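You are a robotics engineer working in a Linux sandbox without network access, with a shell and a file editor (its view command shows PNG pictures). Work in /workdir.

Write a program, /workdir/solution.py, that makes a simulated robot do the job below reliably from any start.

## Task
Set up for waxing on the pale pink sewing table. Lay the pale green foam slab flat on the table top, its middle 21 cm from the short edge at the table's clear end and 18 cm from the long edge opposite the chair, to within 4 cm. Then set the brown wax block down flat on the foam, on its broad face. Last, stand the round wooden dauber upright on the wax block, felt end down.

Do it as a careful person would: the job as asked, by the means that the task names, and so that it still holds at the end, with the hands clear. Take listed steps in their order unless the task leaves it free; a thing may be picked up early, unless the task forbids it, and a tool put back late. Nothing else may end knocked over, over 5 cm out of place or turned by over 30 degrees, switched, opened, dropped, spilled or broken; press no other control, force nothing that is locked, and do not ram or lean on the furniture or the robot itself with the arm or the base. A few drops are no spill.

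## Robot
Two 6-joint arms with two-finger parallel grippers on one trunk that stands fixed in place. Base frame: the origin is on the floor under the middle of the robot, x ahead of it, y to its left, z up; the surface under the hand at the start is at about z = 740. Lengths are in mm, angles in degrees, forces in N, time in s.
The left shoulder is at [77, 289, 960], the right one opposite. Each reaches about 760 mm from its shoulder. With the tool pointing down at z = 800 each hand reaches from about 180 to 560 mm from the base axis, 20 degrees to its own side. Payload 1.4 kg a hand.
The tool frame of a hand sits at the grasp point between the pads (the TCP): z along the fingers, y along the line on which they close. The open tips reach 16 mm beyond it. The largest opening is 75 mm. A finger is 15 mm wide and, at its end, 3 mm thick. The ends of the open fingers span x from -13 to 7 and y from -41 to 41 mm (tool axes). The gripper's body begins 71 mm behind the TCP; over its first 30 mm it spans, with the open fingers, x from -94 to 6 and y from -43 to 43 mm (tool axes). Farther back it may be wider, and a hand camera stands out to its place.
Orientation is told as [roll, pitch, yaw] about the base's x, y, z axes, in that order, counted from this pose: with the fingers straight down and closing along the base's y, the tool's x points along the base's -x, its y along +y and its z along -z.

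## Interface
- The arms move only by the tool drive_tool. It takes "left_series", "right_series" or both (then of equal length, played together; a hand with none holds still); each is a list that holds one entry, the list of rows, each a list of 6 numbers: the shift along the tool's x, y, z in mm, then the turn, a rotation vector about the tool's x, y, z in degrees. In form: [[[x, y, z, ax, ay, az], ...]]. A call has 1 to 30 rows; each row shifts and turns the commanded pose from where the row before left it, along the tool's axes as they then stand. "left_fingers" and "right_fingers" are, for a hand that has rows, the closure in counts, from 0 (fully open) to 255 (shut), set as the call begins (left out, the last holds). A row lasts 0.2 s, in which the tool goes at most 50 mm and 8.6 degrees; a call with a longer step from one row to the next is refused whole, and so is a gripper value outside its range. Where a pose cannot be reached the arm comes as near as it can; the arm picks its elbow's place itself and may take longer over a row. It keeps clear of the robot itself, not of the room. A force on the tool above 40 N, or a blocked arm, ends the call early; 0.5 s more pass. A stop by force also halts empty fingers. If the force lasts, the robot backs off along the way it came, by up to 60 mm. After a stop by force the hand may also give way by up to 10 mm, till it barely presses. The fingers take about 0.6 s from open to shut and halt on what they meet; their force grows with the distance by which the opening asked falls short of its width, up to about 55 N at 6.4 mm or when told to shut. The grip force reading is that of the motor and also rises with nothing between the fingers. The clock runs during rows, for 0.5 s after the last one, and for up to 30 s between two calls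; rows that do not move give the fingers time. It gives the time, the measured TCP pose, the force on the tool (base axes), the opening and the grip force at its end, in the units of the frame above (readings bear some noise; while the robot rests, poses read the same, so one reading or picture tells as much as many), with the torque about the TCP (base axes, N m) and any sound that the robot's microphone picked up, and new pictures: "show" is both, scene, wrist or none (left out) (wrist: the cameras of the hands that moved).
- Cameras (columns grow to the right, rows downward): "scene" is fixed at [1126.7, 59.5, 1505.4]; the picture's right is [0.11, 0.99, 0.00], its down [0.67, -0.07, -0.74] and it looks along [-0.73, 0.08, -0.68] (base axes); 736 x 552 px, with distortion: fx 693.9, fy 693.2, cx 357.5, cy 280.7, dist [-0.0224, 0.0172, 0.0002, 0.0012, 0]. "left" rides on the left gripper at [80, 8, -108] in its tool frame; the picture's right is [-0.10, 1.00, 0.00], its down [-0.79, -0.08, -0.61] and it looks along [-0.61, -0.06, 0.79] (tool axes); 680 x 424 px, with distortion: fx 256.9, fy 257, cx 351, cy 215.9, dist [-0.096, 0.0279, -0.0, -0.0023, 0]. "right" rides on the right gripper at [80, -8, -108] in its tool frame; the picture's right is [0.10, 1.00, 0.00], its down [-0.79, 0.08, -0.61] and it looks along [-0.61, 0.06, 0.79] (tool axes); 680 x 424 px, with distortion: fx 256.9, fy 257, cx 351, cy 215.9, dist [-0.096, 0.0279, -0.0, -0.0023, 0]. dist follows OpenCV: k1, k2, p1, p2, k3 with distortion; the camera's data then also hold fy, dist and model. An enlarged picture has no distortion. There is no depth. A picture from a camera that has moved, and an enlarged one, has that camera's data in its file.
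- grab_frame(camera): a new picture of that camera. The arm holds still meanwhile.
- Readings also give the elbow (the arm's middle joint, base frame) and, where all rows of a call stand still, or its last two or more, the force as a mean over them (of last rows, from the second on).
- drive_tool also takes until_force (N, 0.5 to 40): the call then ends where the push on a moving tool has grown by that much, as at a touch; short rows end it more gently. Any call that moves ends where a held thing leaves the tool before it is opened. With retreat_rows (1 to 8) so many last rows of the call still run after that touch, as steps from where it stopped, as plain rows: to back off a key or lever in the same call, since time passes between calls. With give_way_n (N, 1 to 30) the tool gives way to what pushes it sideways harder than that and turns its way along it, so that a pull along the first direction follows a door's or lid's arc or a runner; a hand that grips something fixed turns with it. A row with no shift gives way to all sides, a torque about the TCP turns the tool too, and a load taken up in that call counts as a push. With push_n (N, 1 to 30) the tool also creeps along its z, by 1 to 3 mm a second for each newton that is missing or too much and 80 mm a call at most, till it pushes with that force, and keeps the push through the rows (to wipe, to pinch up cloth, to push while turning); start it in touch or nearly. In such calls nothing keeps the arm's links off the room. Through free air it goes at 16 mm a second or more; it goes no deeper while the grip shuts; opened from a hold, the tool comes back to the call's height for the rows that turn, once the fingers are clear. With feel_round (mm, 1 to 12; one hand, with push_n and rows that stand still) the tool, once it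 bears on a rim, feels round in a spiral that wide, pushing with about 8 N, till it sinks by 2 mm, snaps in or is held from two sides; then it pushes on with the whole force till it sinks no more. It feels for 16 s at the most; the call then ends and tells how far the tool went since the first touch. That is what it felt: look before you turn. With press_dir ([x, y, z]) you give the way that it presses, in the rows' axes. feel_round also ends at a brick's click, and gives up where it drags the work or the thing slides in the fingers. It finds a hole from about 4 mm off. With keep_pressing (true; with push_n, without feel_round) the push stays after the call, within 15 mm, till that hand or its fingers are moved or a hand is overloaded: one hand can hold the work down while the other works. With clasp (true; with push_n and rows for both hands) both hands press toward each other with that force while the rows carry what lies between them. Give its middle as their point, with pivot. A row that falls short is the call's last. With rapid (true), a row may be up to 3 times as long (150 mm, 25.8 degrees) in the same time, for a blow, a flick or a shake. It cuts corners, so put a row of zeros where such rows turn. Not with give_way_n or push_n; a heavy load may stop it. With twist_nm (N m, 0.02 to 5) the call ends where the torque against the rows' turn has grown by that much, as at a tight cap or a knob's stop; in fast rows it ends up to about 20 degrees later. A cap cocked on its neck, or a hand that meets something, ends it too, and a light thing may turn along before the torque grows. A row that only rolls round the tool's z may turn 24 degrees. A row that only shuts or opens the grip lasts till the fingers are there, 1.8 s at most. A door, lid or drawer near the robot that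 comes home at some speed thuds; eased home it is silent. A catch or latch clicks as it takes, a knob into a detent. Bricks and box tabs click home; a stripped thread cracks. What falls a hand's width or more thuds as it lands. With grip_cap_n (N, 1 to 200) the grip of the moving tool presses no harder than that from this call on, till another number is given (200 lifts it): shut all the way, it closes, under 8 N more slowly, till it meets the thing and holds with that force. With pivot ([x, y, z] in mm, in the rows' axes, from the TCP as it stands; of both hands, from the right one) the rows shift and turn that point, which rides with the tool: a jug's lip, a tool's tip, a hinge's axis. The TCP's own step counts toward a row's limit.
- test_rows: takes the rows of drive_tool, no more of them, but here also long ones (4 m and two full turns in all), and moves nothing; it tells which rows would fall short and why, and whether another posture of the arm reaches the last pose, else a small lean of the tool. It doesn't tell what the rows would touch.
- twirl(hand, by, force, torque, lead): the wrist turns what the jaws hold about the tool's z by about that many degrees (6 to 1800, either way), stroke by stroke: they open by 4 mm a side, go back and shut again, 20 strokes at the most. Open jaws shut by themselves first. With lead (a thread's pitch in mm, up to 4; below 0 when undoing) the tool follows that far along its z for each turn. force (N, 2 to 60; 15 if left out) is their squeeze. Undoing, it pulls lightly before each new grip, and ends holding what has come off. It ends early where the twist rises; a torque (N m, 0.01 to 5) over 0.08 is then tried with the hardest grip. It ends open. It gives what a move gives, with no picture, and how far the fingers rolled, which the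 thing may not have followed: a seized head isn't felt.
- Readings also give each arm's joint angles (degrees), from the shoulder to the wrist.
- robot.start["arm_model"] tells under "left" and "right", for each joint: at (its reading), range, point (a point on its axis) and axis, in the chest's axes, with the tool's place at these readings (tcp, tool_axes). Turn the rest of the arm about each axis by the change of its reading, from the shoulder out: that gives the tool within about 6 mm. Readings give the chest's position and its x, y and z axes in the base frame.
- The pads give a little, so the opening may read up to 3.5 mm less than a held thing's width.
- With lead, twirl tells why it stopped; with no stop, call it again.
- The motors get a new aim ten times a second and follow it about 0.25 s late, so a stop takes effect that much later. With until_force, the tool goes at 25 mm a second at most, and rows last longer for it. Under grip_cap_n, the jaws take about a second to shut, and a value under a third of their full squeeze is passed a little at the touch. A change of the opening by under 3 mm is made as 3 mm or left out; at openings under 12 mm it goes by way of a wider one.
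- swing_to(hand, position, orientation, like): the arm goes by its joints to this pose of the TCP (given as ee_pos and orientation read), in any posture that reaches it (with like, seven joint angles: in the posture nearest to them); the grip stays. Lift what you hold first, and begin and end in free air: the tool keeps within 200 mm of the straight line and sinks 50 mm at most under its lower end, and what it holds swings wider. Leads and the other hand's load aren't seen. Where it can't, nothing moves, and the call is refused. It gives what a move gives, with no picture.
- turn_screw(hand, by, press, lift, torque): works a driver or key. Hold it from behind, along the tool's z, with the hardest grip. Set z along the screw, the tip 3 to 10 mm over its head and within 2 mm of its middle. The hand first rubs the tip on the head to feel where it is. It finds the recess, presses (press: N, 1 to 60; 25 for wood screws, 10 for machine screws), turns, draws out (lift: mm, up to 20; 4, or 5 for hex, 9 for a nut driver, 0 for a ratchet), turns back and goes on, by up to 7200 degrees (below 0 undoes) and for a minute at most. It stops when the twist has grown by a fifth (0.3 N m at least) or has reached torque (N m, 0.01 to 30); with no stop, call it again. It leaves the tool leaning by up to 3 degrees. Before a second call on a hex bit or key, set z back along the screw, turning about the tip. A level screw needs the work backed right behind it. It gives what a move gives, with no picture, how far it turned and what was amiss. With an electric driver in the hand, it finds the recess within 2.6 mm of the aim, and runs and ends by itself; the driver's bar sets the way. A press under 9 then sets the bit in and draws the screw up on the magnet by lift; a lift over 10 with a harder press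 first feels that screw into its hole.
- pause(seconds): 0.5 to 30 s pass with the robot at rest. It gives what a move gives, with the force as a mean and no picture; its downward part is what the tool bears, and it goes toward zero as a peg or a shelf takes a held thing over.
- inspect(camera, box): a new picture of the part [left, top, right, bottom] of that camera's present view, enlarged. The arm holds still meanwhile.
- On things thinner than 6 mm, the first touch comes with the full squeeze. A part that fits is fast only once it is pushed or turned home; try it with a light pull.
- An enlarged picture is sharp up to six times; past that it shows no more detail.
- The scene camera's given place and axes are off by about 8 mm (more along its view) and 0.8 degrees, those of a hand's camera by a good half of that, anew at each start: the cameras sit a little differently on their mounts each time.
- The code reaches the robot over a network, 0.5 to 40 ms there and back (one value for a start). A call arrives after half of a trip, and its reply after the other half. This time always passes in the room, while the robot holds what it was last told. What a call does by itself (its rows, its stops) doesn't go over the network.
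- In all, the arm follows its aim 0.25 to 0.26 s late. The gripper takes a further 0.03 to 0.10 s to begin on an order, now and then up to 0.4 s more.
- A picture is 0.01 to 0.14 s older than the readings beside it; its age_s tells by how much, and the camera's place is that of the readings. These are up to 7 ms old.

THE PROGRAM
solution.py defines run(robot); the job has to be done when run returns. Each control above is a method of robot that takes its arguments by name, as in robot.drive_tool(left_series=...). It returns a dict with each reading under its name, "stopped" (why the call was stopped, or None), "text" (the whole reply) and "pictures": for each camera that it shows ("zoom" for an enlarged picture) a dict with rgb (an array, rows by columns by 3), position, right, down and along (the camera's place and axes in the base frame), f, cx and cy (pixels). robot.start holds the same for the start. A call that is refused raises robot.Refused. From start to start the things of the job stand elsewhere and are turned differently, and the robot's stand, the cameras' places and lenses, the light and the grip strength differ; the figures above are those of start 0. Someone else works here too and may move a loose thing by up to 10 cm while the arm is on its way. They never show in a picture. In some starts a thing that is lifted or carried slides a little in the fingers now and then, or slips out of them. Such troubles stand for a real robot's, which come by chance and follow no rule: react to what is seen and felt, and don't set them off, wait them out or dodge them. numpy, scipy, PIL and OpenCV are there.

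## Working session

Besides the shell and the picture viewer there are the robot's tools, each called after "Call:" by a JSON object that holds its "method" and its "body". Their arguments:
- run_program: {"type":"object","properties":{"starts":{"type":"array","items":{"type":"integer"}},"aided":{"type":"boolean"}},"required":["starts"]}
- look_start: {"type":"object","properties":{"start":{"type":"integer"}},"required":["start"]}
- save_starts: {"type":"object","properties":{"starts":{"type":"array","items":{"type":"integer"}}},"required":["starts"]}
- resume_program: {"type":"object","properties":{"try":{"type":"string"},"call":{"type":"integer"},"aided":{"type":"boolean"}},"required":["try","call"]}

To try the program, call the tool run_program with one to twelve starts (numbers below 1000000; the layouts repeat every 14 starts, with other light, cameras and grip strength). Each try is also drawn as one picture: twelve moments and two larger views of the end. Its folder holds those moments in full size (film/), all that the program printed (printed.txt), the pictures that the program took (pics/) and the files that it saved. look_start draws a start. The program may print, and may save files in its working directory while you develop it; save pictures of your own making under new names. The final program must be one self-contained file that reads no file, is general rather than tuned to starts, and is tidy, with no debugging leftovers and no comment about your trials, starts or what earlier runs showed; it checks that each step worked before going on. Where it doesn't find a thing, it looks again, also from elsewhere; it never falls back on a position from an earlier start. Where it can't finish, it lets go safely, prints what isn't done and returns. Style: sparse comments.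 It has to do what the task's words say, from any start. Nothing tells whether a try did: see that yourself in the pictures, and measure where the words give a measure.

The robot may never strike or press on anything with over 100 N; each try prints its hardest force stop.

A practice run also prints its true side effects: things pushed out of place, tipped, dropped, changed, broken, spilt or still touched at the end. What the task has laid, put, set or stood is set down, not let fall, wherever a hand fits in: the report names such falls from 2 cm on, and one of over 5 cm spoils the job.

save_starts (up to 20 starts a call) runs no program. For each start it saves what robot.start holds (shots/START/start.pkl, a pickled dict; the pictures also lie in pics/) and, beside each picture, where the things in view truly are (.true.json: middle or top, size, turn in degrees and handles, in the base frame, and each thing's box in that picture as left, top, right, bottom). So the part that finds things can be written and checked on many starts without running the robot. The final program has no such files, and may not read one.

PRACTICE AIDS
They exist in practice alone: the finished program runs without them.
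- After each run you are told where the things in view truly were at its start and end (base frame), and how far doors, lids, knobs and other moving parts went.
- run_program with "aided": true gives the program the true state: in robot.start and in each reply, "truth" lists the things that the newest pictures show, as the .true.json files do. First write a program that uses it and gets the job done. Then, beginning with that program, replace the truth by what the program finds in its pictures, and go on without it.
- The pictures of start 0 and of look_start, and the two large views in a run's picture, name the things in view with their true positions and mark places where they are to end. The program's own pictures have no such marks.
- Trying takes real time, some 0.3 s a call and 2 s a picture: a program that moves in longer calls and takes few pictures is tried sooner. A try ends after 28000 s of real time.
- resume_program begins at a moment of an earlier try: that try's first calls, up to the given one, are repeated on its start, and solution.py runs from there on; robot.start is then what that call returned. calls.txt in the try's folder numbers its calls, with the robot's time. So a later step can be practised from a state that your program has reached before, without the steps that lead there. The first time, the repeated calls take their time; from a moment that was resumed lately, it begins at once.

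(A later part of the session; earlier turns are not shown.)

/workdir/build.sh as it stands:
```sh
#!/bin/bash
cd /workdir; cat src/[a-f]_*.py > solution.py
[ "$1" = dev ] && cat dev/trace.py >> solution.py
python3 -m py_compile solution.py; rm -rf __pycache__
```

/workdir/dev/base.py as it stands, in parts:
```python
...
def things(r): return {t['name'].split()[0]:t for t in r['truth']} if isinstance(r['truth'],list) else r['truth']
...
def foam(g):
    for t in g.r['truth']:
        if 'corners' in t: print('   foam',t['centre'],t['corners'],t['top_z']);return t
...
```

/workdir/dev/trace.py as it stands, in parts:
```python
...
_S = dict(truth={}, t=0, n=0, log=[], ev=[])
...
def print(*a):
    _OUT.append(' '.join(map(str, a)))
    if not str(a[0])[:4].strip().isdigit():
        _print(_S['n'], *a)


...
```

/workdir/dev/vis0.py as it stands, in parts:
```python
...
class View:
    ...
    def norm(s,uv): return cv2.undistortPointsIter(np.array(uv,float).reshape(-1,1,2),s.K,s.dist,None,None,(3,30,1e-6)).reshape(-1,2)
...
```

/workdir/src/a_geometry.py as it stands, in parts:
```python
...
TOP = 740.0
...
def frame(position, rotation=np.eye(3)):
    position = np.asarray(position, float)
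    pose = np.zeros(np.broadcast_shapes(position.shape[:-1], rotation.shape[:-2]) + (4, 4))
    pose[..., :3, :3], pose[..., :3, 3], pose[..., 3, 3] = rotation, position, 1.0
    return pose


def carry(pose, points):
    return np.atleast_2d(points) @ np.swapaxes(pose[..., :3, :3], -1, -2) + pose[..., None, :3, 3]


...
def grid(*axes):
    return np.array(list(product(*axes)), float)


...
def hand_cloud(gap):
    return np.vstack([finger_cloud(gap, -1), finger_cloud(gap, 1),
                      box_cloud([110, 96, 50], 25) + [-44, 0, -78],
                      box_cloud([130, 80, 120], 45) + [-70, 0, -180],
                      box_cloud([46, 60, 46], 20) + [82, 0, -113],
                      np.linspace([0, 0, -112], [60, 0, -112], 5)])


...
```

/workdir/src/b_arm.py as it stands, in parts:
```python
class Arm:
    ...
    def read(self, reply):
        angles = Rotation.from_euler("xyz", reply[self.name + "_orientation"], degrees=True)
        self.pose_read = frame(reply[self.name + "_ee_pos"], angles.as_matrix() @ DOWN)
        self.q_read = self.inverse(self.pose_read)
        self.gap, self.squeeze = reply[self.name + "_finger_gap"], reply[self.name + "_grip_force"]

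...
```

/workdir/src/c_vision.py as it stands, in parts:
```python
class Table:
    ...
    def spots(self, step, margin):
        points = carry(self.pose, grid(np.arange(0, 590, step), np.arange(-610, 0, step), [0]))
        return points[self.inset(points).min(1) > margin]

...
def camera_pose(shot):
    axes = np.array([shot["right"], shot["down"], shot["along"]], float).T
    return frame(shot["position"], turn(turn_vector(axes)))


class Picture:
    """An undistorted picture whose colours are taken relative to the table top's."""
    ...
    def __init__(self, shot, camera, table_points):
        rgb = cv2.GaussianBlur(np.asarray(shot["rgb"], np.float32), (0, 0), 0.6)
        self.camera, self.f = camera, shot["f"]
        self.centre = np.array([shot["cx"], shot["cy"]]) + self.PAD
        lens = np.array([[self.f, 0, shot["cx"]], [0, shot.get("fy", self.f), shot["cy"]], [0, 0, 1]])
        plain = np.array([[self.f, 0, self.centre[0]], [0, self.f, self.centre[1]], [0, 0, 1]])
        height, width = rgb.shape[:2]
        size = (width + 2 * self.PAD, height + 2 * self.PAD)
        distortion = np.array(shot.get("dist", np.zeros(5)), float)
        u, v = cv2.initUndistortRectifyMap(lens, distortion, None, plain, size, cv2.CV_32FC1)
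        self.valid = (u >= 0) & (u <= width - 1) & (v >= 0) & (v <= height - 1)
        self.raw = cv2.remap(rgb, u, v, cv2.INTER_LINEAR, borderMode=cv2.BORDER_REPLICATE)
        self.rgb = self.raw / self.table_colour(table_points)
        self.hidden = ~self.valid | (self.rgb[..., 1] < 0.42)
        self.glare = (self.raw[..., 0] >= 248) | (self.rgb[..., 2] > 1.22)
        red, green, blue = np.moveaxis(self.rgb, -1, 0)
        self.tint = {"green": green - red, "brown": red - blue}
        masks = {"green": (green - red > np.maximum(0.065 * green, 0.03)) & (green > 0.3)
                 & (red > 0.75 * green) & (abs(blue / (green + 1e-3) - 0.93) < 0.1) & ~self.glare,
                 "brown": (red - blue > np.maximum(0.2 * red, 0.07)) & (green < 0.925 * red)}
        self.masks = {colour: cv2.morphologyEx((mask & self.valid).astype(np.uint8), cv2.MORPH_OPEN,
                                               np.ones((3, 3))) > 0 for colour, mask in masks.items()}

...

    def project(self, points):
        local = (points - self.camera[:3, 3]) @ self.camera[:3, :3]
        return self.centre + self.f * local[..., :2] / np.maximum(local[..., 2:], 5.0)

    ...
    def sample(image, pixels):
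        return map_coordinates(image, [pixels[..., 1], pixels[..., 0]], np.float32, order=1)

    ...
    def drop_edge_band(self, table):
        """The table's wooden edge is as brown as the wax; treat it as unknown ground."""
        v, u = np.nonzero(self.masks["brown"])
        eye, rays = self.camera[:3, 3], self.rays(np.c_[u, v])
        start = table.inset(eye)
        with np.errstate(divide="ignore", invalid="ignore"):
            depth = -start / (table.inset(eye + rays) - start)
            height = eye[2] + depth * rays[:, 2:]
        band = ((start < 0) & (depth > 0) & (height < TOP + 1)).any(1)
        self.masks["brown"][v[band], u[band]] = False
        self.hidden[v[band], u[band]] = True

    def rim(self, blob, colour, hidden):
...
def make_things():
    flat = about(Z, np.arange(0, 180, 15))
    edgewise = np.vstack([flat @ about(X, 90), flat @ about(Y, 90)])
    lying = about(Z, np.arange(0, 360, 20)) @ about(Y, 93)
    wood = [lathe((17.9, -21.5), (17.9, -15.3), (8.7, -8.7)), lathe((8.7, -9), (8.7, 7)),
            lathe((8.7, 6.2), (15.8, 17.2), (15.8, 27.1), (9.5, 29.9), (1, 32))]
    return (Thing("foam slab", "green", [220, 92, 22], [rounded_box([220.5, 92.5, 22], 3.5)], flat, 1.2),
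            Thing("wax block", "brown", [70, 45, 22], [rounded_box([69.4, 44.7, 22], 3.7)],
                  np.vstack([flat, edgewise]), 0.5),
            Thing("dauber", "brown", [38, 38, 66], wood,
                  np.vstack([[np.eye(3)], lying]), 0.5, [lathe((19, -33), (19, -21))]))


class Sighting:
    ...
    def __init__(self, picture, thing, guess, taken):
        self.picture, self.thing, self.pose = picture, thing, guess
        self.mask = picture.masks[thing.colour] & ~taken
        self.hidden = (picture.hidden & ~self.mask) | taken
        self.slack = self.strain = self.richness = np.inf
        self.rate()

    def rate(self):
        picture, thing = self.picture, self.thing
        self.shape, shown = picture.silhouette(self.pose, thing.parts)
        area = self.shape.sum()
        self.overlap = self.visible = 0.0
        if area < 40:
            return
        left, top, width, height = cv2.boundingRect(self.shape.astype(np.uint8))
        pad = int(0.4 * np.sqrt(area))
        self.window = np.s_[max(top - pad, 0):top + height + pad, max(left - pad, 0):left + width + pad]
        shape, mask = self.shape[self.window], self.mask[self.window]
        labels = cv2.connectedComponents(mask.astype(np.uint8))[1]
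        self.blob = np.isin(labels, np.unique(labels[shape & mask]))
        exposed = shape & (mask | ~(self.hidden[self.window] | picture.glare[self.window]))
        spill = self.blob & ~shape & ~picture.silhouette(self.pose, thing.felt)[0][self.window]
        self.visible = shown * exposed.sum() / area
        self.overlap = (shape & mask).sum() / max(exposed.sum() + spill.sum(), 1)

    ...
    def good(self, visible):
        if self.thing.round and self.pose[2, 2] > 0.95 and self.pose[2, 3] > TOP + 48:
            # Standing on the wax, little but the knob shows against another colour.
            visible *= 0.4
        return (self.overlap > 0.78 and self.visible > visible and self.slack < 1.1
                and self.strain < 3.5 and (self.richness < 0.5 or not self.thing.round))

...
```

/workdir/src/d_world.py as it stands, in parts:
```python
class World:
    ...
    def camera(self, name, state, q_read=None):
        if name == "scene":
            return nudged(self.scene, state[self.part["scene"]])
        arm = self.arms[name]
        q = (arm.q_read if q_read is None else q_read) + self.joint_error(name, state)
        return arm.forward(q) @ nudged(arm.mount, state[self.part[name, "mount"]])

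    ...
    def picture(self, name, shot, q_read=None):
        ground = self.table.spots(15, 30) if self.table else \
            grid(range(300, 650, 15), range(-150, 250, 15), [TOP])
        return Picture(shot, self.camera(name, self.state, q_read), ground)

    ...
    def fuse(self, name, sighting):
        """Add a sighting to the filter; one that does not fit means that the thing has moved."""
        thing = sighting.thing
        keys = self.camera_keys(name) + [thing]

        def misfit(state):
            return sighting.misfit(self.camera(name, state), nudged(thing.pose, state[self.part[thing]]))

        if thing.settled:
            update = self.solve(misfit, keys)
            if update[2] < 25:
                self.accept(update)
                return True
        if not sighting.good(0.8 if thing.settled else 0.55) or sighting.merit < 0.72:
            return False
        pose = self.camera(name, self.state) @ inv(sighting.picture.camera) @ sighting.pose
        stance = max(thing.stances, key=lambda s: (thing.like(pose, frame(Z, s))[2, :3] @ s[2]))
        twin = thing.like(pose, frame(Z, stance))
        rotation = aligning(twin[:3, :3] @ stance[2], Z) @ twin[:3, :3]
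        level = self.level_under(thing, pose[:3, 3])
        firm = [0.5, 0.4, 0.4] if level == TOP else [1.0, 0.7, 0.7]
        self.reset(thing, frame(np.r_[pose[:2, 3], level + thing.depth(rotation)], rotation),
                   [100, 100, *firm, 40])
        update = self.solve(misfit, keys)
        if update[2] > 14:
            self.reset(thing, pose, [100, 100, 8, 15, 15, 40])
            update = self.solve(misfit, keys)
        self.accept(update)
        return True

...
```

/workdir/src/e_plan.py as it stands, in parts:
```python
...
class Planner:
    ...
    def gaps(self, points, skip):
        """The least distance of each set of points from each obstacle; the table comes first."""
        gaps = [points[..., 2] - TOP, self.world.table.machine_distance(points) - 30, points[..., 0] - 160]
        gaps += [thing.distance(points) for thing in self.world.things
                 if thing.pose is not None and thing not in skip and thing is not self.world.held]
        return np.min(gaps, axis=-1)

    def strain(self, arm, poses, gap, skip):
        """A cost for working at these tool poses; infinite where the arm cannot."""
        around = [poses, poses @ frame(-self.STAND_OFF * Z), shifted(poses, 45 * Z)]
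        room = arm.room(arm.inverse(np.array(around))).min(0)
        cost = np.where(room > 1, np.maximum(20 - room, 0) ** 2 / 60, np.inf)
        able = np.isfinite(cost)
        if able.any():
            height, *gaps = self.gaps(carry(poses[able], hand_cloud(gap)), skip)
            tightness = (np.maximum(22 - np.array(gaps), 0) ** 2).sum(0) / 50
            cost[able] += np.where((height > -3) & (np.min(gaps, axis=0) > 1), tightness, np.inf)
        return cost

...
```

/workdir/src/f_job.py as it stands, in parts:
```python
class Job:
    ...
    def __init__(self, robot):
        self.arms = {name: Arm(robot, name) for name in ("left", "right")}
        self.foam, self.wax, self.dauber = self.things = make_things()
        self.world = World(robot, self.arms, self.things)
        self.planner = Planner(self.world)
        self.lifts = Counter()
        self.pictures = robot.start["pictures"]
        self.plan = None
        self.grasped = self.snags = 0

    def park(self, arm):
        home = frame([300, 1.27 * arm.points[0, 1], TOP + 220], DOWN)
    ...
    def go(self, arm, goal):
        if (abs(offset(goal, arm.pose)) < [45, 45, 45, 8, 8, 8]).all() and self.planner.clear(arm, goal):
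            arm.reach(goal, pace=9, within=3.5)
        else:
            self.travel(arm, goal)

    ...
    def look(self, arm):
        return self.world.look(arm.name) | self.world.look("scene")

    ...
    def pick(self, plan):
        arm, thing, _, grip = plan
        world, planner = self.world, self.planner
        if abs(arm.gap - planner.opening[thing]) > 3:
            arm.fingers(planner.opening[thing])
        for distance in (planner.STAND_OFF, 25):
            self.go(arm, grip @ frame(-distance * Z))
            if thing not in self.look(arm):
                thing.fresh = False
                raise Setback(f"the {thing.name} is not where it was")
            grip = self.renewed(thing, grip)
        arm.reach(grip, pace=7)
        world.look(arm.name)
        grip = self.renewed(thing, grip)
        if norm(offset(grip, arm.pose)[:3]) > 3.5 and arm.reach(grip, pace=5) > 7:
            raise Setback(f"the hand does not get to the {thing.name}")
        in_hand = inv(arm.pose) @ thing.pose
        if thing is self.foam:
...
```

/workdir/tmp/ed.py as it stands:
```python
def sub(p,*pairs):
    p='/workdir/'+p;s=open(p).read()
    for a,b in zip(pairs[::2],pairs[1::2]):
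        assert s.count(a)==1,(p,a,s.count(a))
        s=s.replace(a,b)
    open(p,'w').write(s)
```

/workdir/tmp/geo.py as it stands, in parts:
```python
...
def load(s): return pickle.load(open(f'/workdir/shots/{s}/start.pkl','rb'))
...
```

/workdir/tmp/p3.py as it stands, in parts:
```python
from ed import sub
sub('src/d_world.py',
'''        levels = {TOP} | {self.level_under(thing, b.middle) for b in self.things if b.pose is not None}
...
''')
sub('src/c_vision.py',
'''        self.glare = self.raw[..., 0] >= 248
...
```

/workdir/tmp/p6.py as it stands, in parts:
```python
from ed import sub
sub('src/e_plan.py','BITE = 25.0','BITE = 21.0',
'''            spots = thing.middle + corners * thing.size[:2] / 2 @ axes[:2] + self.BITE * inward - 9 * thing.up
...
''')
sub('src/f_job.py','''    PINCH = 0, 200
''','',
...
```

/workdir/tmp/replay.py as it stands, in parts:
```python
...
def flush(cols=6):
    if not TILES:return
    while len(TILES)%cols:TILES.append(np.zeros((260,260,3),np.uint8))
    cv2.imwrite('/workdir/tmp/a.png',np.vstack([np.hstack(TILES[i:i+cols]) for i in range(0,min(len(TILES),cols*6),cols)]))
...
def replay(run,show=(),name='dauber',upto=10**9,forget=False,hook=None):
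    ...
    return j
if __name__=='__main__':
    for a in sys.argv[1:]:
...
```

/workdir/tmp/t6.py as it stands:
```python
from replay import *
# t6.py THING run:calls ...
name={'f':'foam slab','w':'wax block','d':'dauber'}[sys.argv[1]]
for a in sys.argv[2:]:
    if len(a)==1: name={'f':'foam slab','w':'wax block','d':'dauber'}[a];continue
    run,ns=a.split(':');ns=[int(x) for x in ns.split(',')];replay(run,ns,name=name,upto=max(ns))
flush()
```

View /workdir/tmp/a.png

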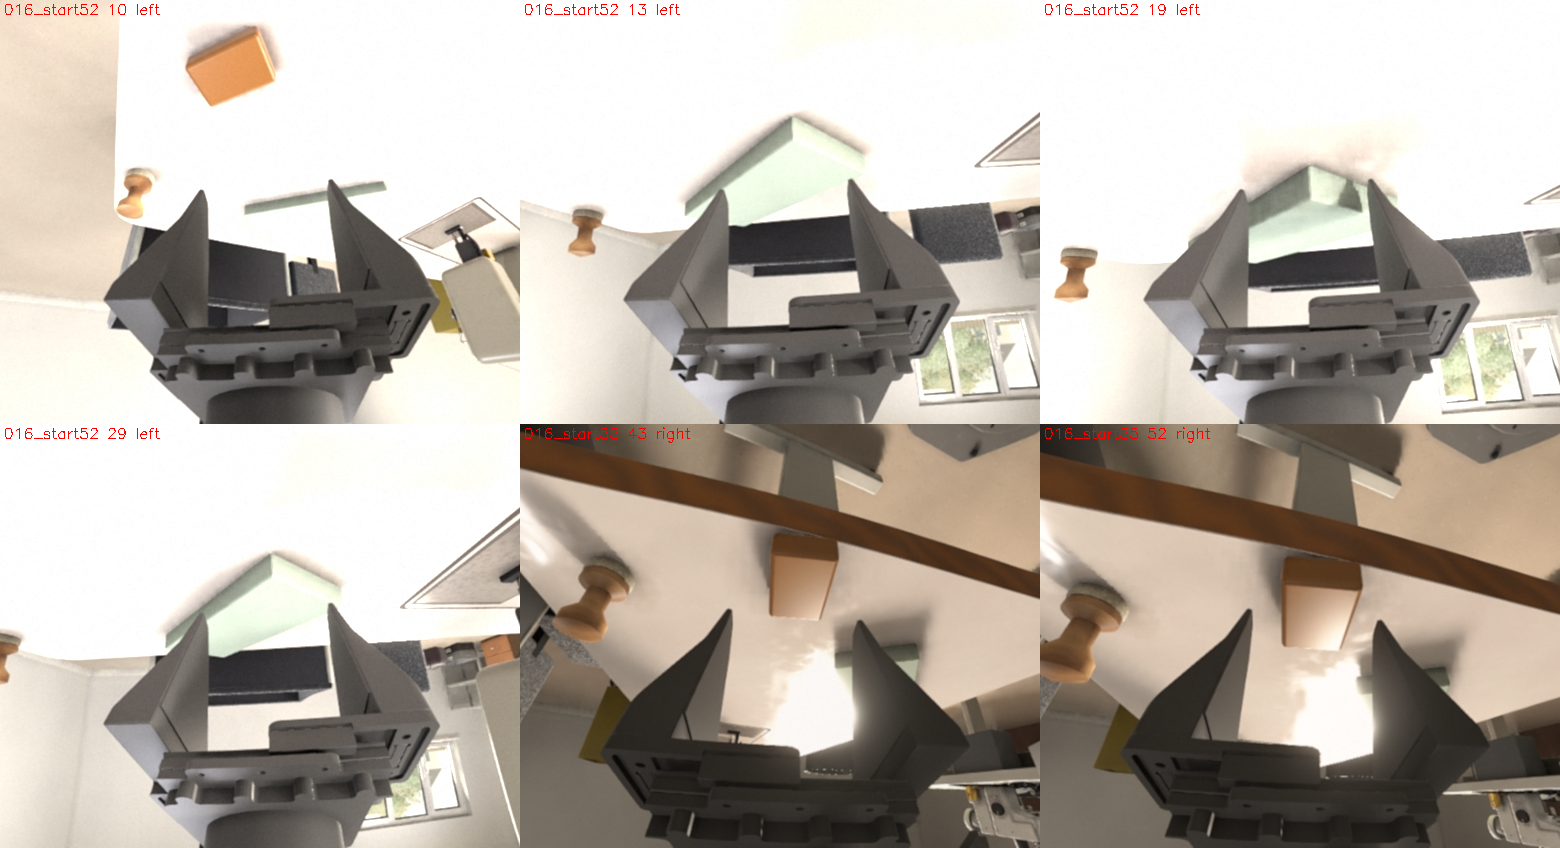

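```bash
cd /workdir/tmp; cat > reg.py <<'EOF'
# reg.py TAG runs... : replay statistics
from replay import *
import replay as R,multiprocessing as mp
def one(run):
    st=Counter();errs=[];t0=time.time()
    def hook(j,n,c,seen,r):
        w=j.world;tr=R._S['truth'];E={}
        for t in j.things:
            T=tr.get(t.name)
            if T and T['call']==n and not(t is w.held and (t is j.foam or c=='scene')):
                k=t.name[0]+('s' if c=='scene' else 'h');st[k,'n']+=1;st[k]+=t in seen
                if t in seen and t is not w.held:E[t]=t.middle-T['centre']
        if n>10:
            for t,e in E.items():
                o=[u.middle-tr[u.name]['centre'] for u in j.things if u is not t and u in E]
                if o: errs.append((min(norm(e-x) for x in o),n,t.name[0]))
    replay(run,hook=hook,upto=140)
    e=np.array([x[0] for x in errs])
    return '%s %s | rel %.1f p95 %.1f worst %s %.0fs'%(run,' '.join('%s %d/%d'%(k,st[k],st[k,'n']) for k in('fh','fs','wh','ws','dh','ds')),np.median(e),np.percentile(e,95),[(round(a),b,c) for a,b,c in sorted(errs)[-2:]],time.time()-t0)
if __name__=='__main__':
    with mp.Pool(2) as p:
        for l in p.imap(one,sys.argv[1:]):builtins.print(l,flush=True)
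EOF
export OMP_NUM_THREADS=1 OPENBLAS_NUM_THREADS=1; time python3 reg.py 016_start{42,44,46,49,50,51,52,55} 009_start{8,9,11,12} 2>&1 | grep "^0.._" | tee reg0.txt
```

```text
016_start42 fh 21/23 fs 14/14 wh 19/26 ws 14/14 dh 24/26 ds 14/14 | rel 0.6 p95 1.1 worst [(1, 59, 'w'), (1, 89, 'd')] 20s
016_start44 fh 16/24 fs 15/16 wh 20/27 ws 14/16 dh 18/27 ds 16/16 | rel 1.2 p95 2.0 worst [(3, 33, 'd'), (3, 33, 'f')] 23s
016_start46 fh 13/23 fs 14/14 wh 18/26 ws 14/14 dh 25/26 ds 14/14 | rel 0.9 p95 1.3 worst [(1, 32, 'w'), (2, 36, 'f')] 20s
016_start49 fh 15/26 fs 17/17 wh 20/29 ws 17/17 dh 25/29 ds 17/17 | rel 1.2 p95 3.7 worst [(4, 77, 'd'), (4, 80, 'd')] 21s
016_start50 fh 15/23 fs 14/14 wh 20/26 ws 14/14 dh 26/26 ds 14/14 | rel 0.4 p95 1.0 worst [(1, 91, 'w'), (1, 90, 'w')] 18s
016_start51 fh 17/25 fs 17/17 wh 22/28 ws 17/17 dh 24/28 ds 17/17 | rel 1.6 p95 4.2 worst [(4, 35, 'd'), (4, 35, 'f')] 23s
016_start52 fh 4/31 fs 22/22 wh 17/34 ws 22/22 dh 25/34 ds 22/22 | rel 1.5 p95 6.4 worst [(6, 71, 'f'), (6, 88, 'd')] 22s
016_start55 fh 21/40 fs 1/36 wh 22/43 ws 4/38 dh 41/43 ds 37/38 | rel 1.4 p95 2.8 worst [(3, 127, 'f'), (3, 133, 'f')] 41s
009_start8 fh 18/26 fs 20/20 wh 27/29 ws 18/20 dh 20/29 ds 20/20 | rel 0.7 p95 1.3 worst [(1, 88, 'w'), (1, 33, 'f')] 24s
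009_start9 fh 28/35 fs 26/26 wh 31/41 ws 28/28 dh 36/41 ds 28/28 | rel 2.3 p95 6.5 worst [(7, 103, 'd'), (7, 104, 'd')] 28s
009_start11 fh 35/37 fs 29/29 wh 28/39 ws 28/29 dh 26/39 ds 28/29 | rel 0.7 p95 1.9 worst [(3, 34, 'f'), (3, 34, 'w')] 30s
009_start12 fh 18/38 fs 10/28 wh 35/41 ws 12/27 dh 28/40 ds 13/27 | rel 1.1 p95 2.3 worst [(2, 74, 'd'), (2, 74, 'w')] 29s
real	2m42.464s
user	4m42.501s
sys	0m9.776s
```

```bash
cd /workdir/tmp; cat > p7.py <<'EOF'
from ed import sub
s=open('/workdir/src/c_vision.py').read()
a=s.index('        self.raw = cv2.remap');b=s.index('    def project(self')
s=s[:a]+'''        raw = cv2.remap(rgb, u, v, cv2.INTER_LINEAR, borderMode=cv2.BORDER_REPLICATE) + 1
        white = np.percentile(rgb[::2, ::2], 99.9, axis=(0, 1)) + 1
        self.glare = raw[..., 0] > 0.97 * white[0]
        table = self.table_colour(raw, table_points)
        # Where the table would be overexposed, it is white instead of pink.
        level = raw[..., 2:] / table[2]
        self.rgb = raw * level / np.minimum(level * table, white)
        red, green, blue = np.moveaxis(self.rgb, -1, 0)
        self.hidden = ~self.valid | (green < 0.42)
        self.tint = {"green": green - red, "brown": red - blue}
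        self.pale = {"green": green - red > 0.025, "brown": red - blue > 0.05}
        least = np.where(level[..., 0] * table[0] > white[0], 0.035, 0.065)
        masks = {"green": (green - red > np.maximum(least * green, 0.03)) & (green > 0.3)
                 & (red > 0.75 * green) & (abs(blue / green - 0.93) < 0.1) & ~self.glare,
                 "brown": (red - blue > np.maximum(0.2 * red, 0.07)) & (green < 0.925 * red)}
        self.masks = {colour: cv2.morphologyEx((mask & self.valid).astype(np.uint8), cv2.MORPH_OPEN,
                                               np.ones((3, 3))) > 0 for colour, mask in masks.items()}

    def table_colour(self, raw, points):
        pixels = self.project(points)
        pixels = pixels[self.sample(self.valid, pixels) > 0.9].astype(int)
        v, u = pixels.T[::-1] if len(pixels) > 15 else np.nonzero(self.valid)
        lit = raw[v, u, 1] >= 0.7 * np.percentile(raw[v, u, 1], 80)
        colours = raw[v, u][lit & ~self.glare[v, u]]
        if len(colours) < 0.15 * lit.sum():
            colours = raw[self.valid & ~self.glare]
        hue = np.median(colours / colours[:, 2:], axis=0)
        return np.median(raw[v, u, 2][lit]) * hue

'''+s[b:]
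open('/workdir/src/c_vision.py','w').write(s)
sub('src/c_vision.py',
'''        band = ((start < 0) & (depth > 0) & (height < TOP + 1)).any(1)
        self.masks["brown"][v[band], u[band]] = False
        self.hidden[v[band], u[band]] = True
''','''        band = np.zeros(self.valid.shape, np.uint8)
        band[v, u] = ((start < 0) & (depth > 0) & (height < TOP + 1)).any(1)
        band = (cv2.dilate(band, np.ones((7, 7))) > 0) & self.masks["brown"]
        self.masks["brown"] &= ~band
        self.hidden |= band
''',
'''        exposed = shape & (mask | ~(self.hidden[self.window] | picture.glare[self.window]))
''','''        exposed = shape & (mask | ~self.unclear[self.window])
''',
'''        self.slack = self.strain''','''        self.unclear = self.hidden | picture.glare | picture.pale[thing.colour]
        self.slack = self.strain''')
sub('src/e_plan.py',
'''            height, *gaps = self.gaps(carry(poses[able], hand_cloud(gap)), skip)
            tightness = (np.maximum(22 - np.array(gaps), 0) ** 2).sum(0) / 50
            cost[able] += np.where((height > -3) & (np.min(gaps, axis=0) > 1), tightness, np.inf)
''','''            points = carry(poses[able], hand_cloud(gap))
            tightness = (np.maximum(22 - self.gaps(points, skip)[1:], 0) ** 2).sum(0) / 50
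            # The foam gives way, so a finger may brush it if nothing else will do.
            height, *gaps = self.gaps(points, [self.foam, *skip])
            cost[able] += np.where((height > -3) & (np.min(gaps, axis=0) > 1), tightness, np.inf)
''')
sub('src/f_job.py',
'''        for distance in (planner.STAND_OFF, 25):
            self.go(arm, grip @ frame(-distance * Z))
            if thing not in self.look(arm):
                thing.fresh = False
''','''        # A thing that was lost in the glare and then found again where it was is trusted to be there.
        trusted = norm(thing.middle - self.lost_at) < 8
        for distance in (planner.STAND_OFF, 25):
            self.go(arm, grip @ frame(-distance * Z))
            if thing not in self.look(arm) and not trusted:
                thing.fresh, self.lost_at = False, thing.middle
''',
'''        self.grasped = self.snags = 0
''','''        self.grasped = self.snags = 0
        self.lost_at = np.zeros(3)
''')
EOF
python3 p7.py; cd ..; ./build.sh dev; cd tmp; export OMP_NUM_THREADS=1 OPENBLAS_NUM_THREADS=1; time python3 reg.py 016_start{42,44,46,49,50,51,52,55} 009_start{8,9,11,12} 2>&1 | grep "^0.._\|Error\|line" | tee reg1.txt
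```

```text
016_start42 fh 21/23 fs 14/14 wh 19/26 ws 14/14 dh 24/26 ds 14/14 | rel 0.6 p95 1.1 worst [(2, 36, 'f'), (2, 36, 'w')] 21s
016_start44 fh 16/24 fs 15/16 wh 20/27 ws 14/16 dh 17/27 ds 16/16 | rel 1.2 p95 1.8 worst [(2, 64, 'd'), (2, 88, 'd')] 23s
016_start46 fh 13/23 fs 14/14 wh 18/26 ws 14/14 dh 25/26 ds 14/14 | rel 0.9 p95 1.3 worst [(1, 32, 'w'), (2, 36, 'f')] 20s
016_start49 fh 15/26 fs 17/17 wh 20/29 ws 17/17 dh 22/29 ds 17/17 | rel 1.1 p95 3.7 worst [(4, 77, 'd'), (4, 80, 'd')] 23s
016_start50 fh 15/23 fs 14/14 wh 20/26 ws 14/14 dh 26/26 ds 14/14 | rel 0.4 p95 1.0 worst [(1, 33, 'f'), (1, 90, 'w')] 20s
016_start51 fh 16/25 fs 17/17 wh 23/28 ws 16/17 dh 25/28 ds 17/17 | rel 1.6 p95 4.0 worst [(5, 35, 'd'), (5, 35, 'f')] 25s
016_start52 fh 5/31 fs 22/22 wh 20/34 ws 22/22 dh 25/34 ds 22/22 | rel 1.5 p95 5.8 worst [(6, 71, 'd'), (6, 71, 'f')] 22s
016_start55 fh 19/40 fs 1/36 wh 27/43 ws 4/38 dh 41/43 ds 37/38 | rel 1.1 p95 3.8 worst [(4, 127, 'f'), (5, 133, 'f')] 42s
009_start8 fh 18/26 fs 20/20 wh 27/29 ws 18/20 dh 22/29 ds 20/20 | rel 0.6 p95 1.3 worst [(1, 87, 'w'), (2, 88, 'd')] 21s
009_start9 fh 28/35 fs 26/26 wh 32/41 ws 28/28 dh 37/41 ds 28/28 | rel 2.2 p95 6.2 worst [(7, 104, 'd'), (19, 59, 'w')] 28s
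009_start11 fh 34/37 fs 29/29 wh 32/39 ws 28/29 dh 27/39 ds 28/29 | rel 0.7 p95 2.0 worst [(2, 34, 'f'), (2, 34, 'w')] 29s
009_start12 fh 27/38 fs 10/28 wh 35/41 ws 12/27 dh 28/40 ds 12/27 | rel 1.0 p95 2.0 worst [(3, 74, 'd'), (3, 74, 'w')] 28s
real	2m41.512s
user	4m42.406s
sys	0m12.165s
```

```bash
cd /workdir/tmp; python3 t6.py w 016_start55:43,52,44 009_start9:58,59 f 016_start52:13,19,29,32 2>&1 | tail -3; grep -n "^ 5[5-9] \|^ 6[0-3] " ../runs/009_start9/trace.txt | cut -c1-170
```

```text
59: 55  86.3 reach left [338. 174. 781.] h-54 l35 miss [-0.3  0.3  1.3 -0.4  0.2  0. ] F [-2.1, 2.1, 2.1]
60: 56  86.3 look l F [6 7 0]/ t0 | W [8 8 0]/0 t0 | D [10 10  0]/0 t0
61: 57  86.3 look s F [6 7 0]/ t0 | W [8 8 0]/0 t0 | D [10 10  0]/0 t0
62: 58  88.5 reach left [346. 163. 761.] h-54 l35 miss [ 1.1 -0.8  0.6  0.3  0.  -0.1] F [-2.4, 2.2, 1.9]
63: 59  88.5 look l F [6 7 0]/ t0 | w [8 8 0]/0 t0 | D [10 10  0]/0 t0
64: 60  91.2 fingers left (0, 200) 2.0 54.1
65: 61  92.9 reach left [356. 158. 787.] h-54 l37 miss [-7.7  3.2 -6.3  0.6  1.6  0. ] F [-0.8, 0.0, -3.1]
66: 62  92.9 look l f*[15  3 12]/ t1 | W [8 8 0]/0 t0 | d [10 10  0]/0 t0 | ih [-70.8 -45.5  60.9] [-40. -40. -82.] | [759, 784, 759, 752]
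67: 62  92.9 release [374. 183. 761.] h-54 l35
68: 63  95.2 reach left [374. 183. 796.] h-54 l35 miss [-0.1  1.2  1.3  0.7 -0.3 -0.2] F [-4.1, 0.5, 0.4]
```

View /workdir/tmp/a.png

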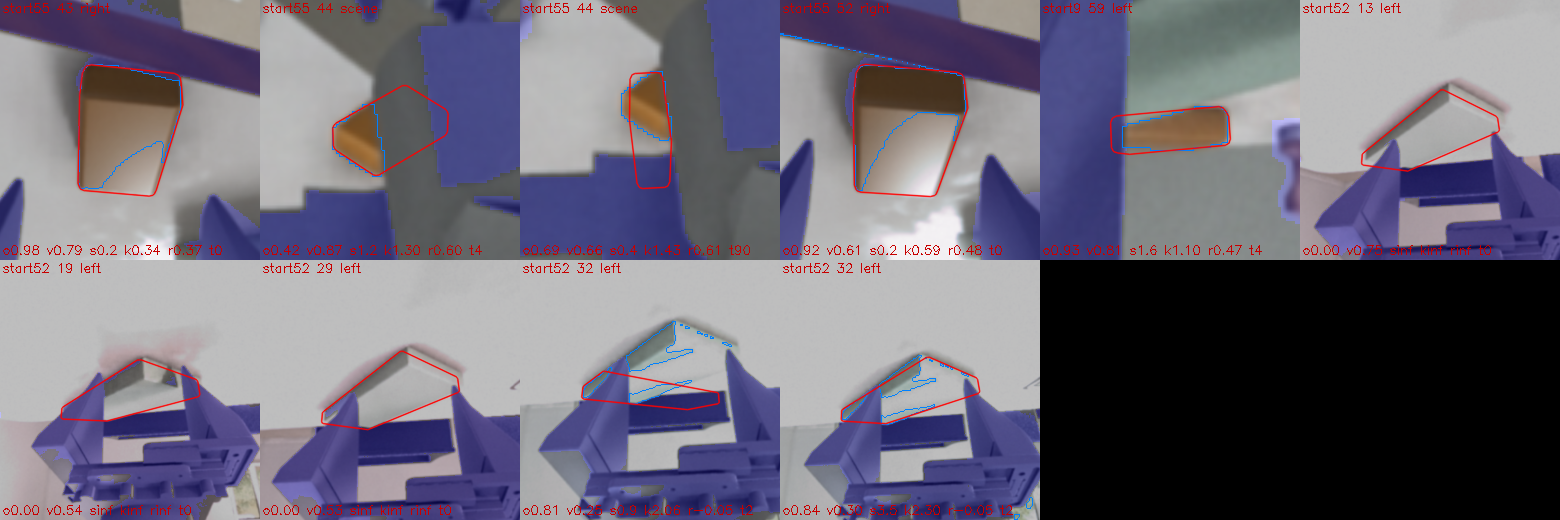

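```bash
cd /workdir/tmp; cat > p8.py <<'EOF'
from ed import sub
sub('src/c_vision.py',
'''        colours = raw[v, u][lit & ~self.glare[v, u]]
''','''        colours = raw[v, u][lit & ~self.glare[v, u] & (raw[v, u, 0] > 0.99 * raw[v, u, 1])]
''')
sub('src/d_world.py',
'''        if not sighting.good(0.8 if thing.settled else 0.55) or sighting.merit < 0.72:
''','''        visible, merit = (0.8, 0.8) if thing.settled else (0.55, 0.72)
        if not sighting.good(visible) or sighting.merit < merit:
''')
EOF
python3 p8.py; cd ..; ./build.sh dev; cd tmp; python3 t6.py f 016_start52:10,13,16,19,29,32 2>&1 | tail -3; python3 - <<'EOF'
import pickle,numpy as np,glob
from replay import *
for s in range(40):
    st=pickle.load(open(f'/workdir/shots/{s}/start.pkl','rb'));o=[]
    for c,p in st['pictures'].items():
        P=Picture(p,camera_pose(p),grid(range(350,600,15),range(-50,200,15),[TOP]));px=P.project(grid(range(350,600,15),range(-50,200,15),[TOP]));px=px[P.sample(P.valid,px)>.9]
        col=np.median([p['rgb'][min(int(v)-40,423),min(int(u)-40,679)] for u,v in px],axis=0);o.append('%s %3d %.2f %.2f g%.2f'%(c[0],col[1],col[0]/col[1],col[2]/col[1],P.sample(P.glare,px).mean()))
    builtins.print(s,' | '.join(o))
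EOF
```

```text
0 s 239 1.04 0.93 g0.51 | r 190 1.01 0.96 g0.00 | l 174 1.07 0.91 g0.00
1 s 218 1.02 0.98 g0.13 | r 224 1.02 0.98 g0.00 | l 216 1.09 0.94 g0.07
2 s 255 1.00 1.00 g1.00 | r 185 1.04 0.98 g0.00 | l 176 1.01 0.99 g0.00
3 s 180 1.02 1.00 g0.00 | r 181 1.05 0.98 g0.00 | l 175 1.04 0.97 g0.04
4 s 167 1.05 0.95 g0.00 | r 157 1.06 0.99 g0.00 | l 181 1.08 0.97 g0.00
5 s 173 1.02 1.01 g0.00 | r 179 1.01 1.00 g0.00 | l 163 1.04 1.00 g0.00
6 s 217 1.07 0.94 g0.00 | r 228 1.05 0.95 g0.10 | l 220 1.07 0.94 g0.01
7 s 209 1.02 0.99 g0.00 | r 223 1.03 0.98 g0.00 | l 208 1.05 0.99 g0.00
8 s 183 1.07 0.97 g0.00 | r 138 1.06 0.99 g0.00 | l 175 1.11 0.96 g0.00
9 s 205 1.07 0.97 g0.00 | r 189 1.04 0.99 g0.00 | l 179 1.08 0.96 g0.00
10 s 220 1.13 0.88 g0.51 | r 188 1.08 0.91 g0.00 | l 197 1.08 0.92 g0.00
11 s 174 1.10 0.97 g0.00 | r 178 1.07 0.97 g0.00 | l 176 1.06 0.97 g0.00
12 s 174 1.10 0.95 g0.00 | r 254 1.00 1.00 g0.69 | l 159 1.15 0.94 g0.00
13 s 194 1.12 0.91 g0.00 | r 179 1.09 0.92 g0.00 | l 184 1.09 0.92 g0.00
14 s 200 1.11 0.92 g0.06 | r 182 1.09 0.92 g0.00 | l 197 1.09 0.92 g0.01
15 s 177 1.02 1.01 g0.00 | r 190 1.04 0.99 g0.00 | l 174 1.05 0.98 g0.00
16 s 178 1.08 0.96 g0.00 | r 172 1.12 0.94 g0.00 | l 177 1.09 0.95 g0.00
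17 s 187 1.02 0.99 g0.00 | r 224 1.04 0.99 g0.03 | l 213 1.05 1.00 g0.00
18 s 202 1.02 0.96 g0.00 | r 229 1.06 0.97 g0.30 | l 199 1.06 0.96 g0.00
19 s 167 1.14 0.92 g0.00 | r 184 1.09 0.93 g0.00 | l 201 1.11 0.95 g0.00
20 s 171 1.09 0.92 g0.00 | r 175 1.12 0.95 g0.00 | l 177 1.09 0.94 g0.00
21 s 175 1.05 0.93 g0.00 | r 168 1.09 0.94 g0.00 | l 186 1.06 0.95 g0.00
22 s 175 1.01 0.98 g0.00 | r 176 1.06 0.97 g0.00 | l 176 1.04 0.97 g0.00
23 s 231 1.06 1.00 g0.27 | r 239 1.05 1.00 g0.52 | l 249 1.00 1.02 g0.57
24 s 191 1.13 0.95 g0.10 | r 189 1.11 0.96 g0.00 | l 157 1.09 0.97 g0.00
25 s 180 1.08 0.96 g0.00 | r 181 1.03 0.98 g0.00 | l 171 0.99 1.01 g0.00
26 s 188 0.99 0.98 g0.00 | r 225 1.06 0.97 g0.21 | l 192 1.05 0.97 g0.00
27 s 177 1.10 0.94 g0.00 | r 211 1.11 0.93 g0.00 | l 192 1.11 0.93 g0.02
28 s 212 1.10 0.92 g0.00 | r 183 1.09 0.92 g0.00 | l 203 1.08 0.94 g0.00
29 s 188 1.11 0.87 g0.00 | r 191 1.12 0.88 g0.00 | l 171 1.09 0.89 g0.00
30 s 167 1.04 0.97 g0.00 | r 214 1.06 0.96 g0.27 | l 161 1.04 0.98 g0.00
31 s 192 1.06 0.96 g0.00 | r 204 1.07 0.94 g0.00 | l 205 1.07 0.97 g0.00
32 s 222 1.06 0.98 g0.03 | r 172 1.03 0.99 g0.00 | l 184 1.07 0.97 g0.00
33 s 176 1.05 0.96 g0.00 | r 169 1.08 0.98 g0.00 | l 177 1.12 0.92 g0.01
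34 s 201 1.09 0.97 g0.00 | r 187 1.07 0.96 g0.00 | l 191 1.09 0.94 g0.07
35 s 229 1.06 0.96 g0.29 | r 204 1.09 0.96 g0.00 | l 225 1.09 0.96 g0.47
36 s 201 1.02 1.04 g0.00 | r 197 1.02 1.03 g0.00 | l 218 1.04 1.00 g0.00
37 s 175 1.11 0.93 g0.00 | r 157 1.08 0.94 g0.00 | l 160 1.09 0.92 g0.00
38 s 182 1.07 0.96 g0.00 | r 190 1.17 0.91 g0.00 | l 182 1.07 0.93 g0.00
39 s 190 1.06 0.91 g0.00 | r 169 1.09 0.90 g0.00 | l 169 1.14 0.88 g0.00
```

View /workdir/tmp/a.png

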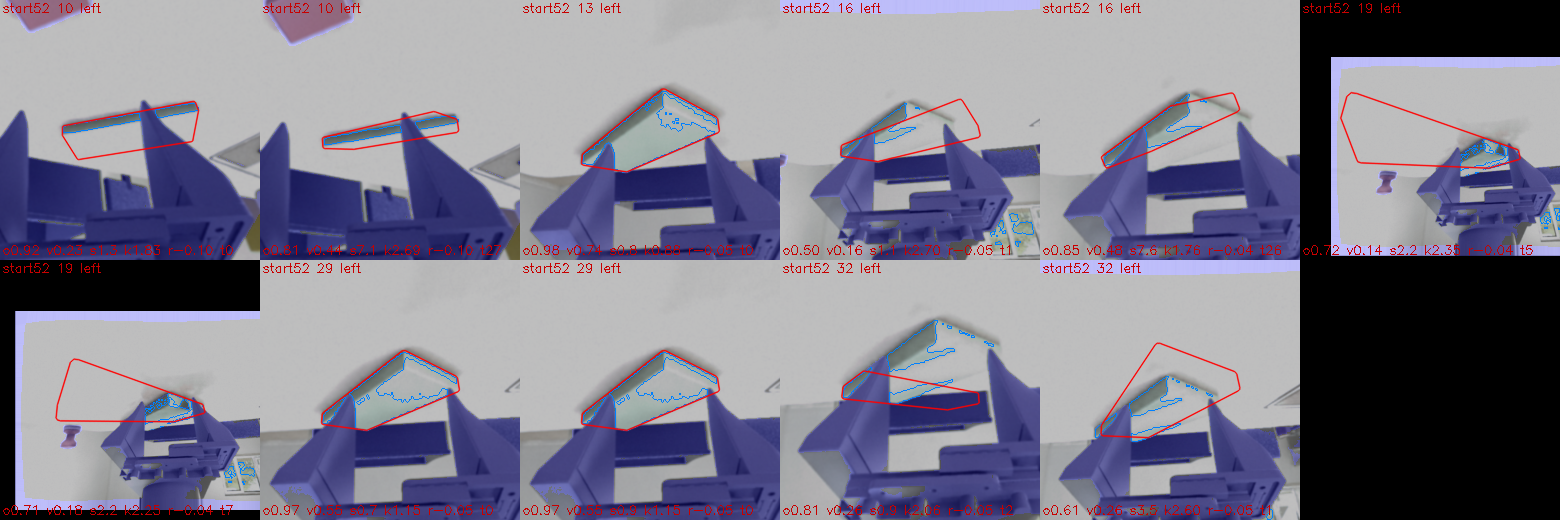

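```bash
cd /workdir/tmp; cat > p9.py <<'EOF'
from ed import sub
sub('src/c_vision.py',
'''[lit & ~self.glare[v, u] & (raw[v, u, 0] > 0.99 * raw[v, u, 1])]''','''[lit & ~self.glare[v, u]]''')
sub('src/d_world.py',
'''        ground = self.table.spots(15, 30) if self.table else \\
            grid(range(300, 650, 15), range(-150, 250, 15), [TOP])
        return Picture(shot, self.camera(name, self.state, q_read), ground)
''','''        camera, foam = self.camera(name, self.state, q_read), self.things[0]
        ground = grid(range(300, 650, 15), range(-150, 250, 15), [TOP])
        if self.table:
            ground = self.table.spots(15, 30)
        if foam.pose is not None:
            sight_lines = np.linspace(ground, ground + (camera[:3, 3] - ground) * 22 / (camera[2, 3] - TOP), 5)
            ground = ground[foam.distance(sight_lines).min(0) > 15]
        return Picture(shot, camera, ground)
''')
EOF
python3 p9.py; cd ..; ./build.sh dev; cd tmp; cat > t7.py <<'EOF'
from replay import *
import replay as R
tc=Picture.table_colour
def f(s,raw,p):
    r=tc(s,raw,p)
    if s.f<300:builtins.print(R._S['n'],(r/r[1]*100).round(1),round(r[1]),'%.2f'%s.glare.mean())
    return r
Picture.table_colour=f
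replay('016_start52',[10,13,16,19,29,32],name='foam slab',upto=33);flush()
EOF
python3 t7.py | tail -12
```

```text
10 [105.8 100.   95.3] 227 0.04
10 [107.9 100.   90.8] 282 0.44
10 [105.9 100.   95.2] 212 0.05
10 [105.8 100.   95.3] 222 0.06
10 [104.9 100.   94.7] 270 0.59
10 [107.9 100.   91. ] 281 0.57
13 [104.4 100.   94.4] 271 0.53
16 [104.8 100.   94.4] 271 0.66
19 [104.5 100.   94.4] 271 0.67
25 [104.9 100.   94.4] 271 0.63
29 [104.7 100.   94.2] 271 0.51
32 [105.1 100.   94.1] 271 0.61
```

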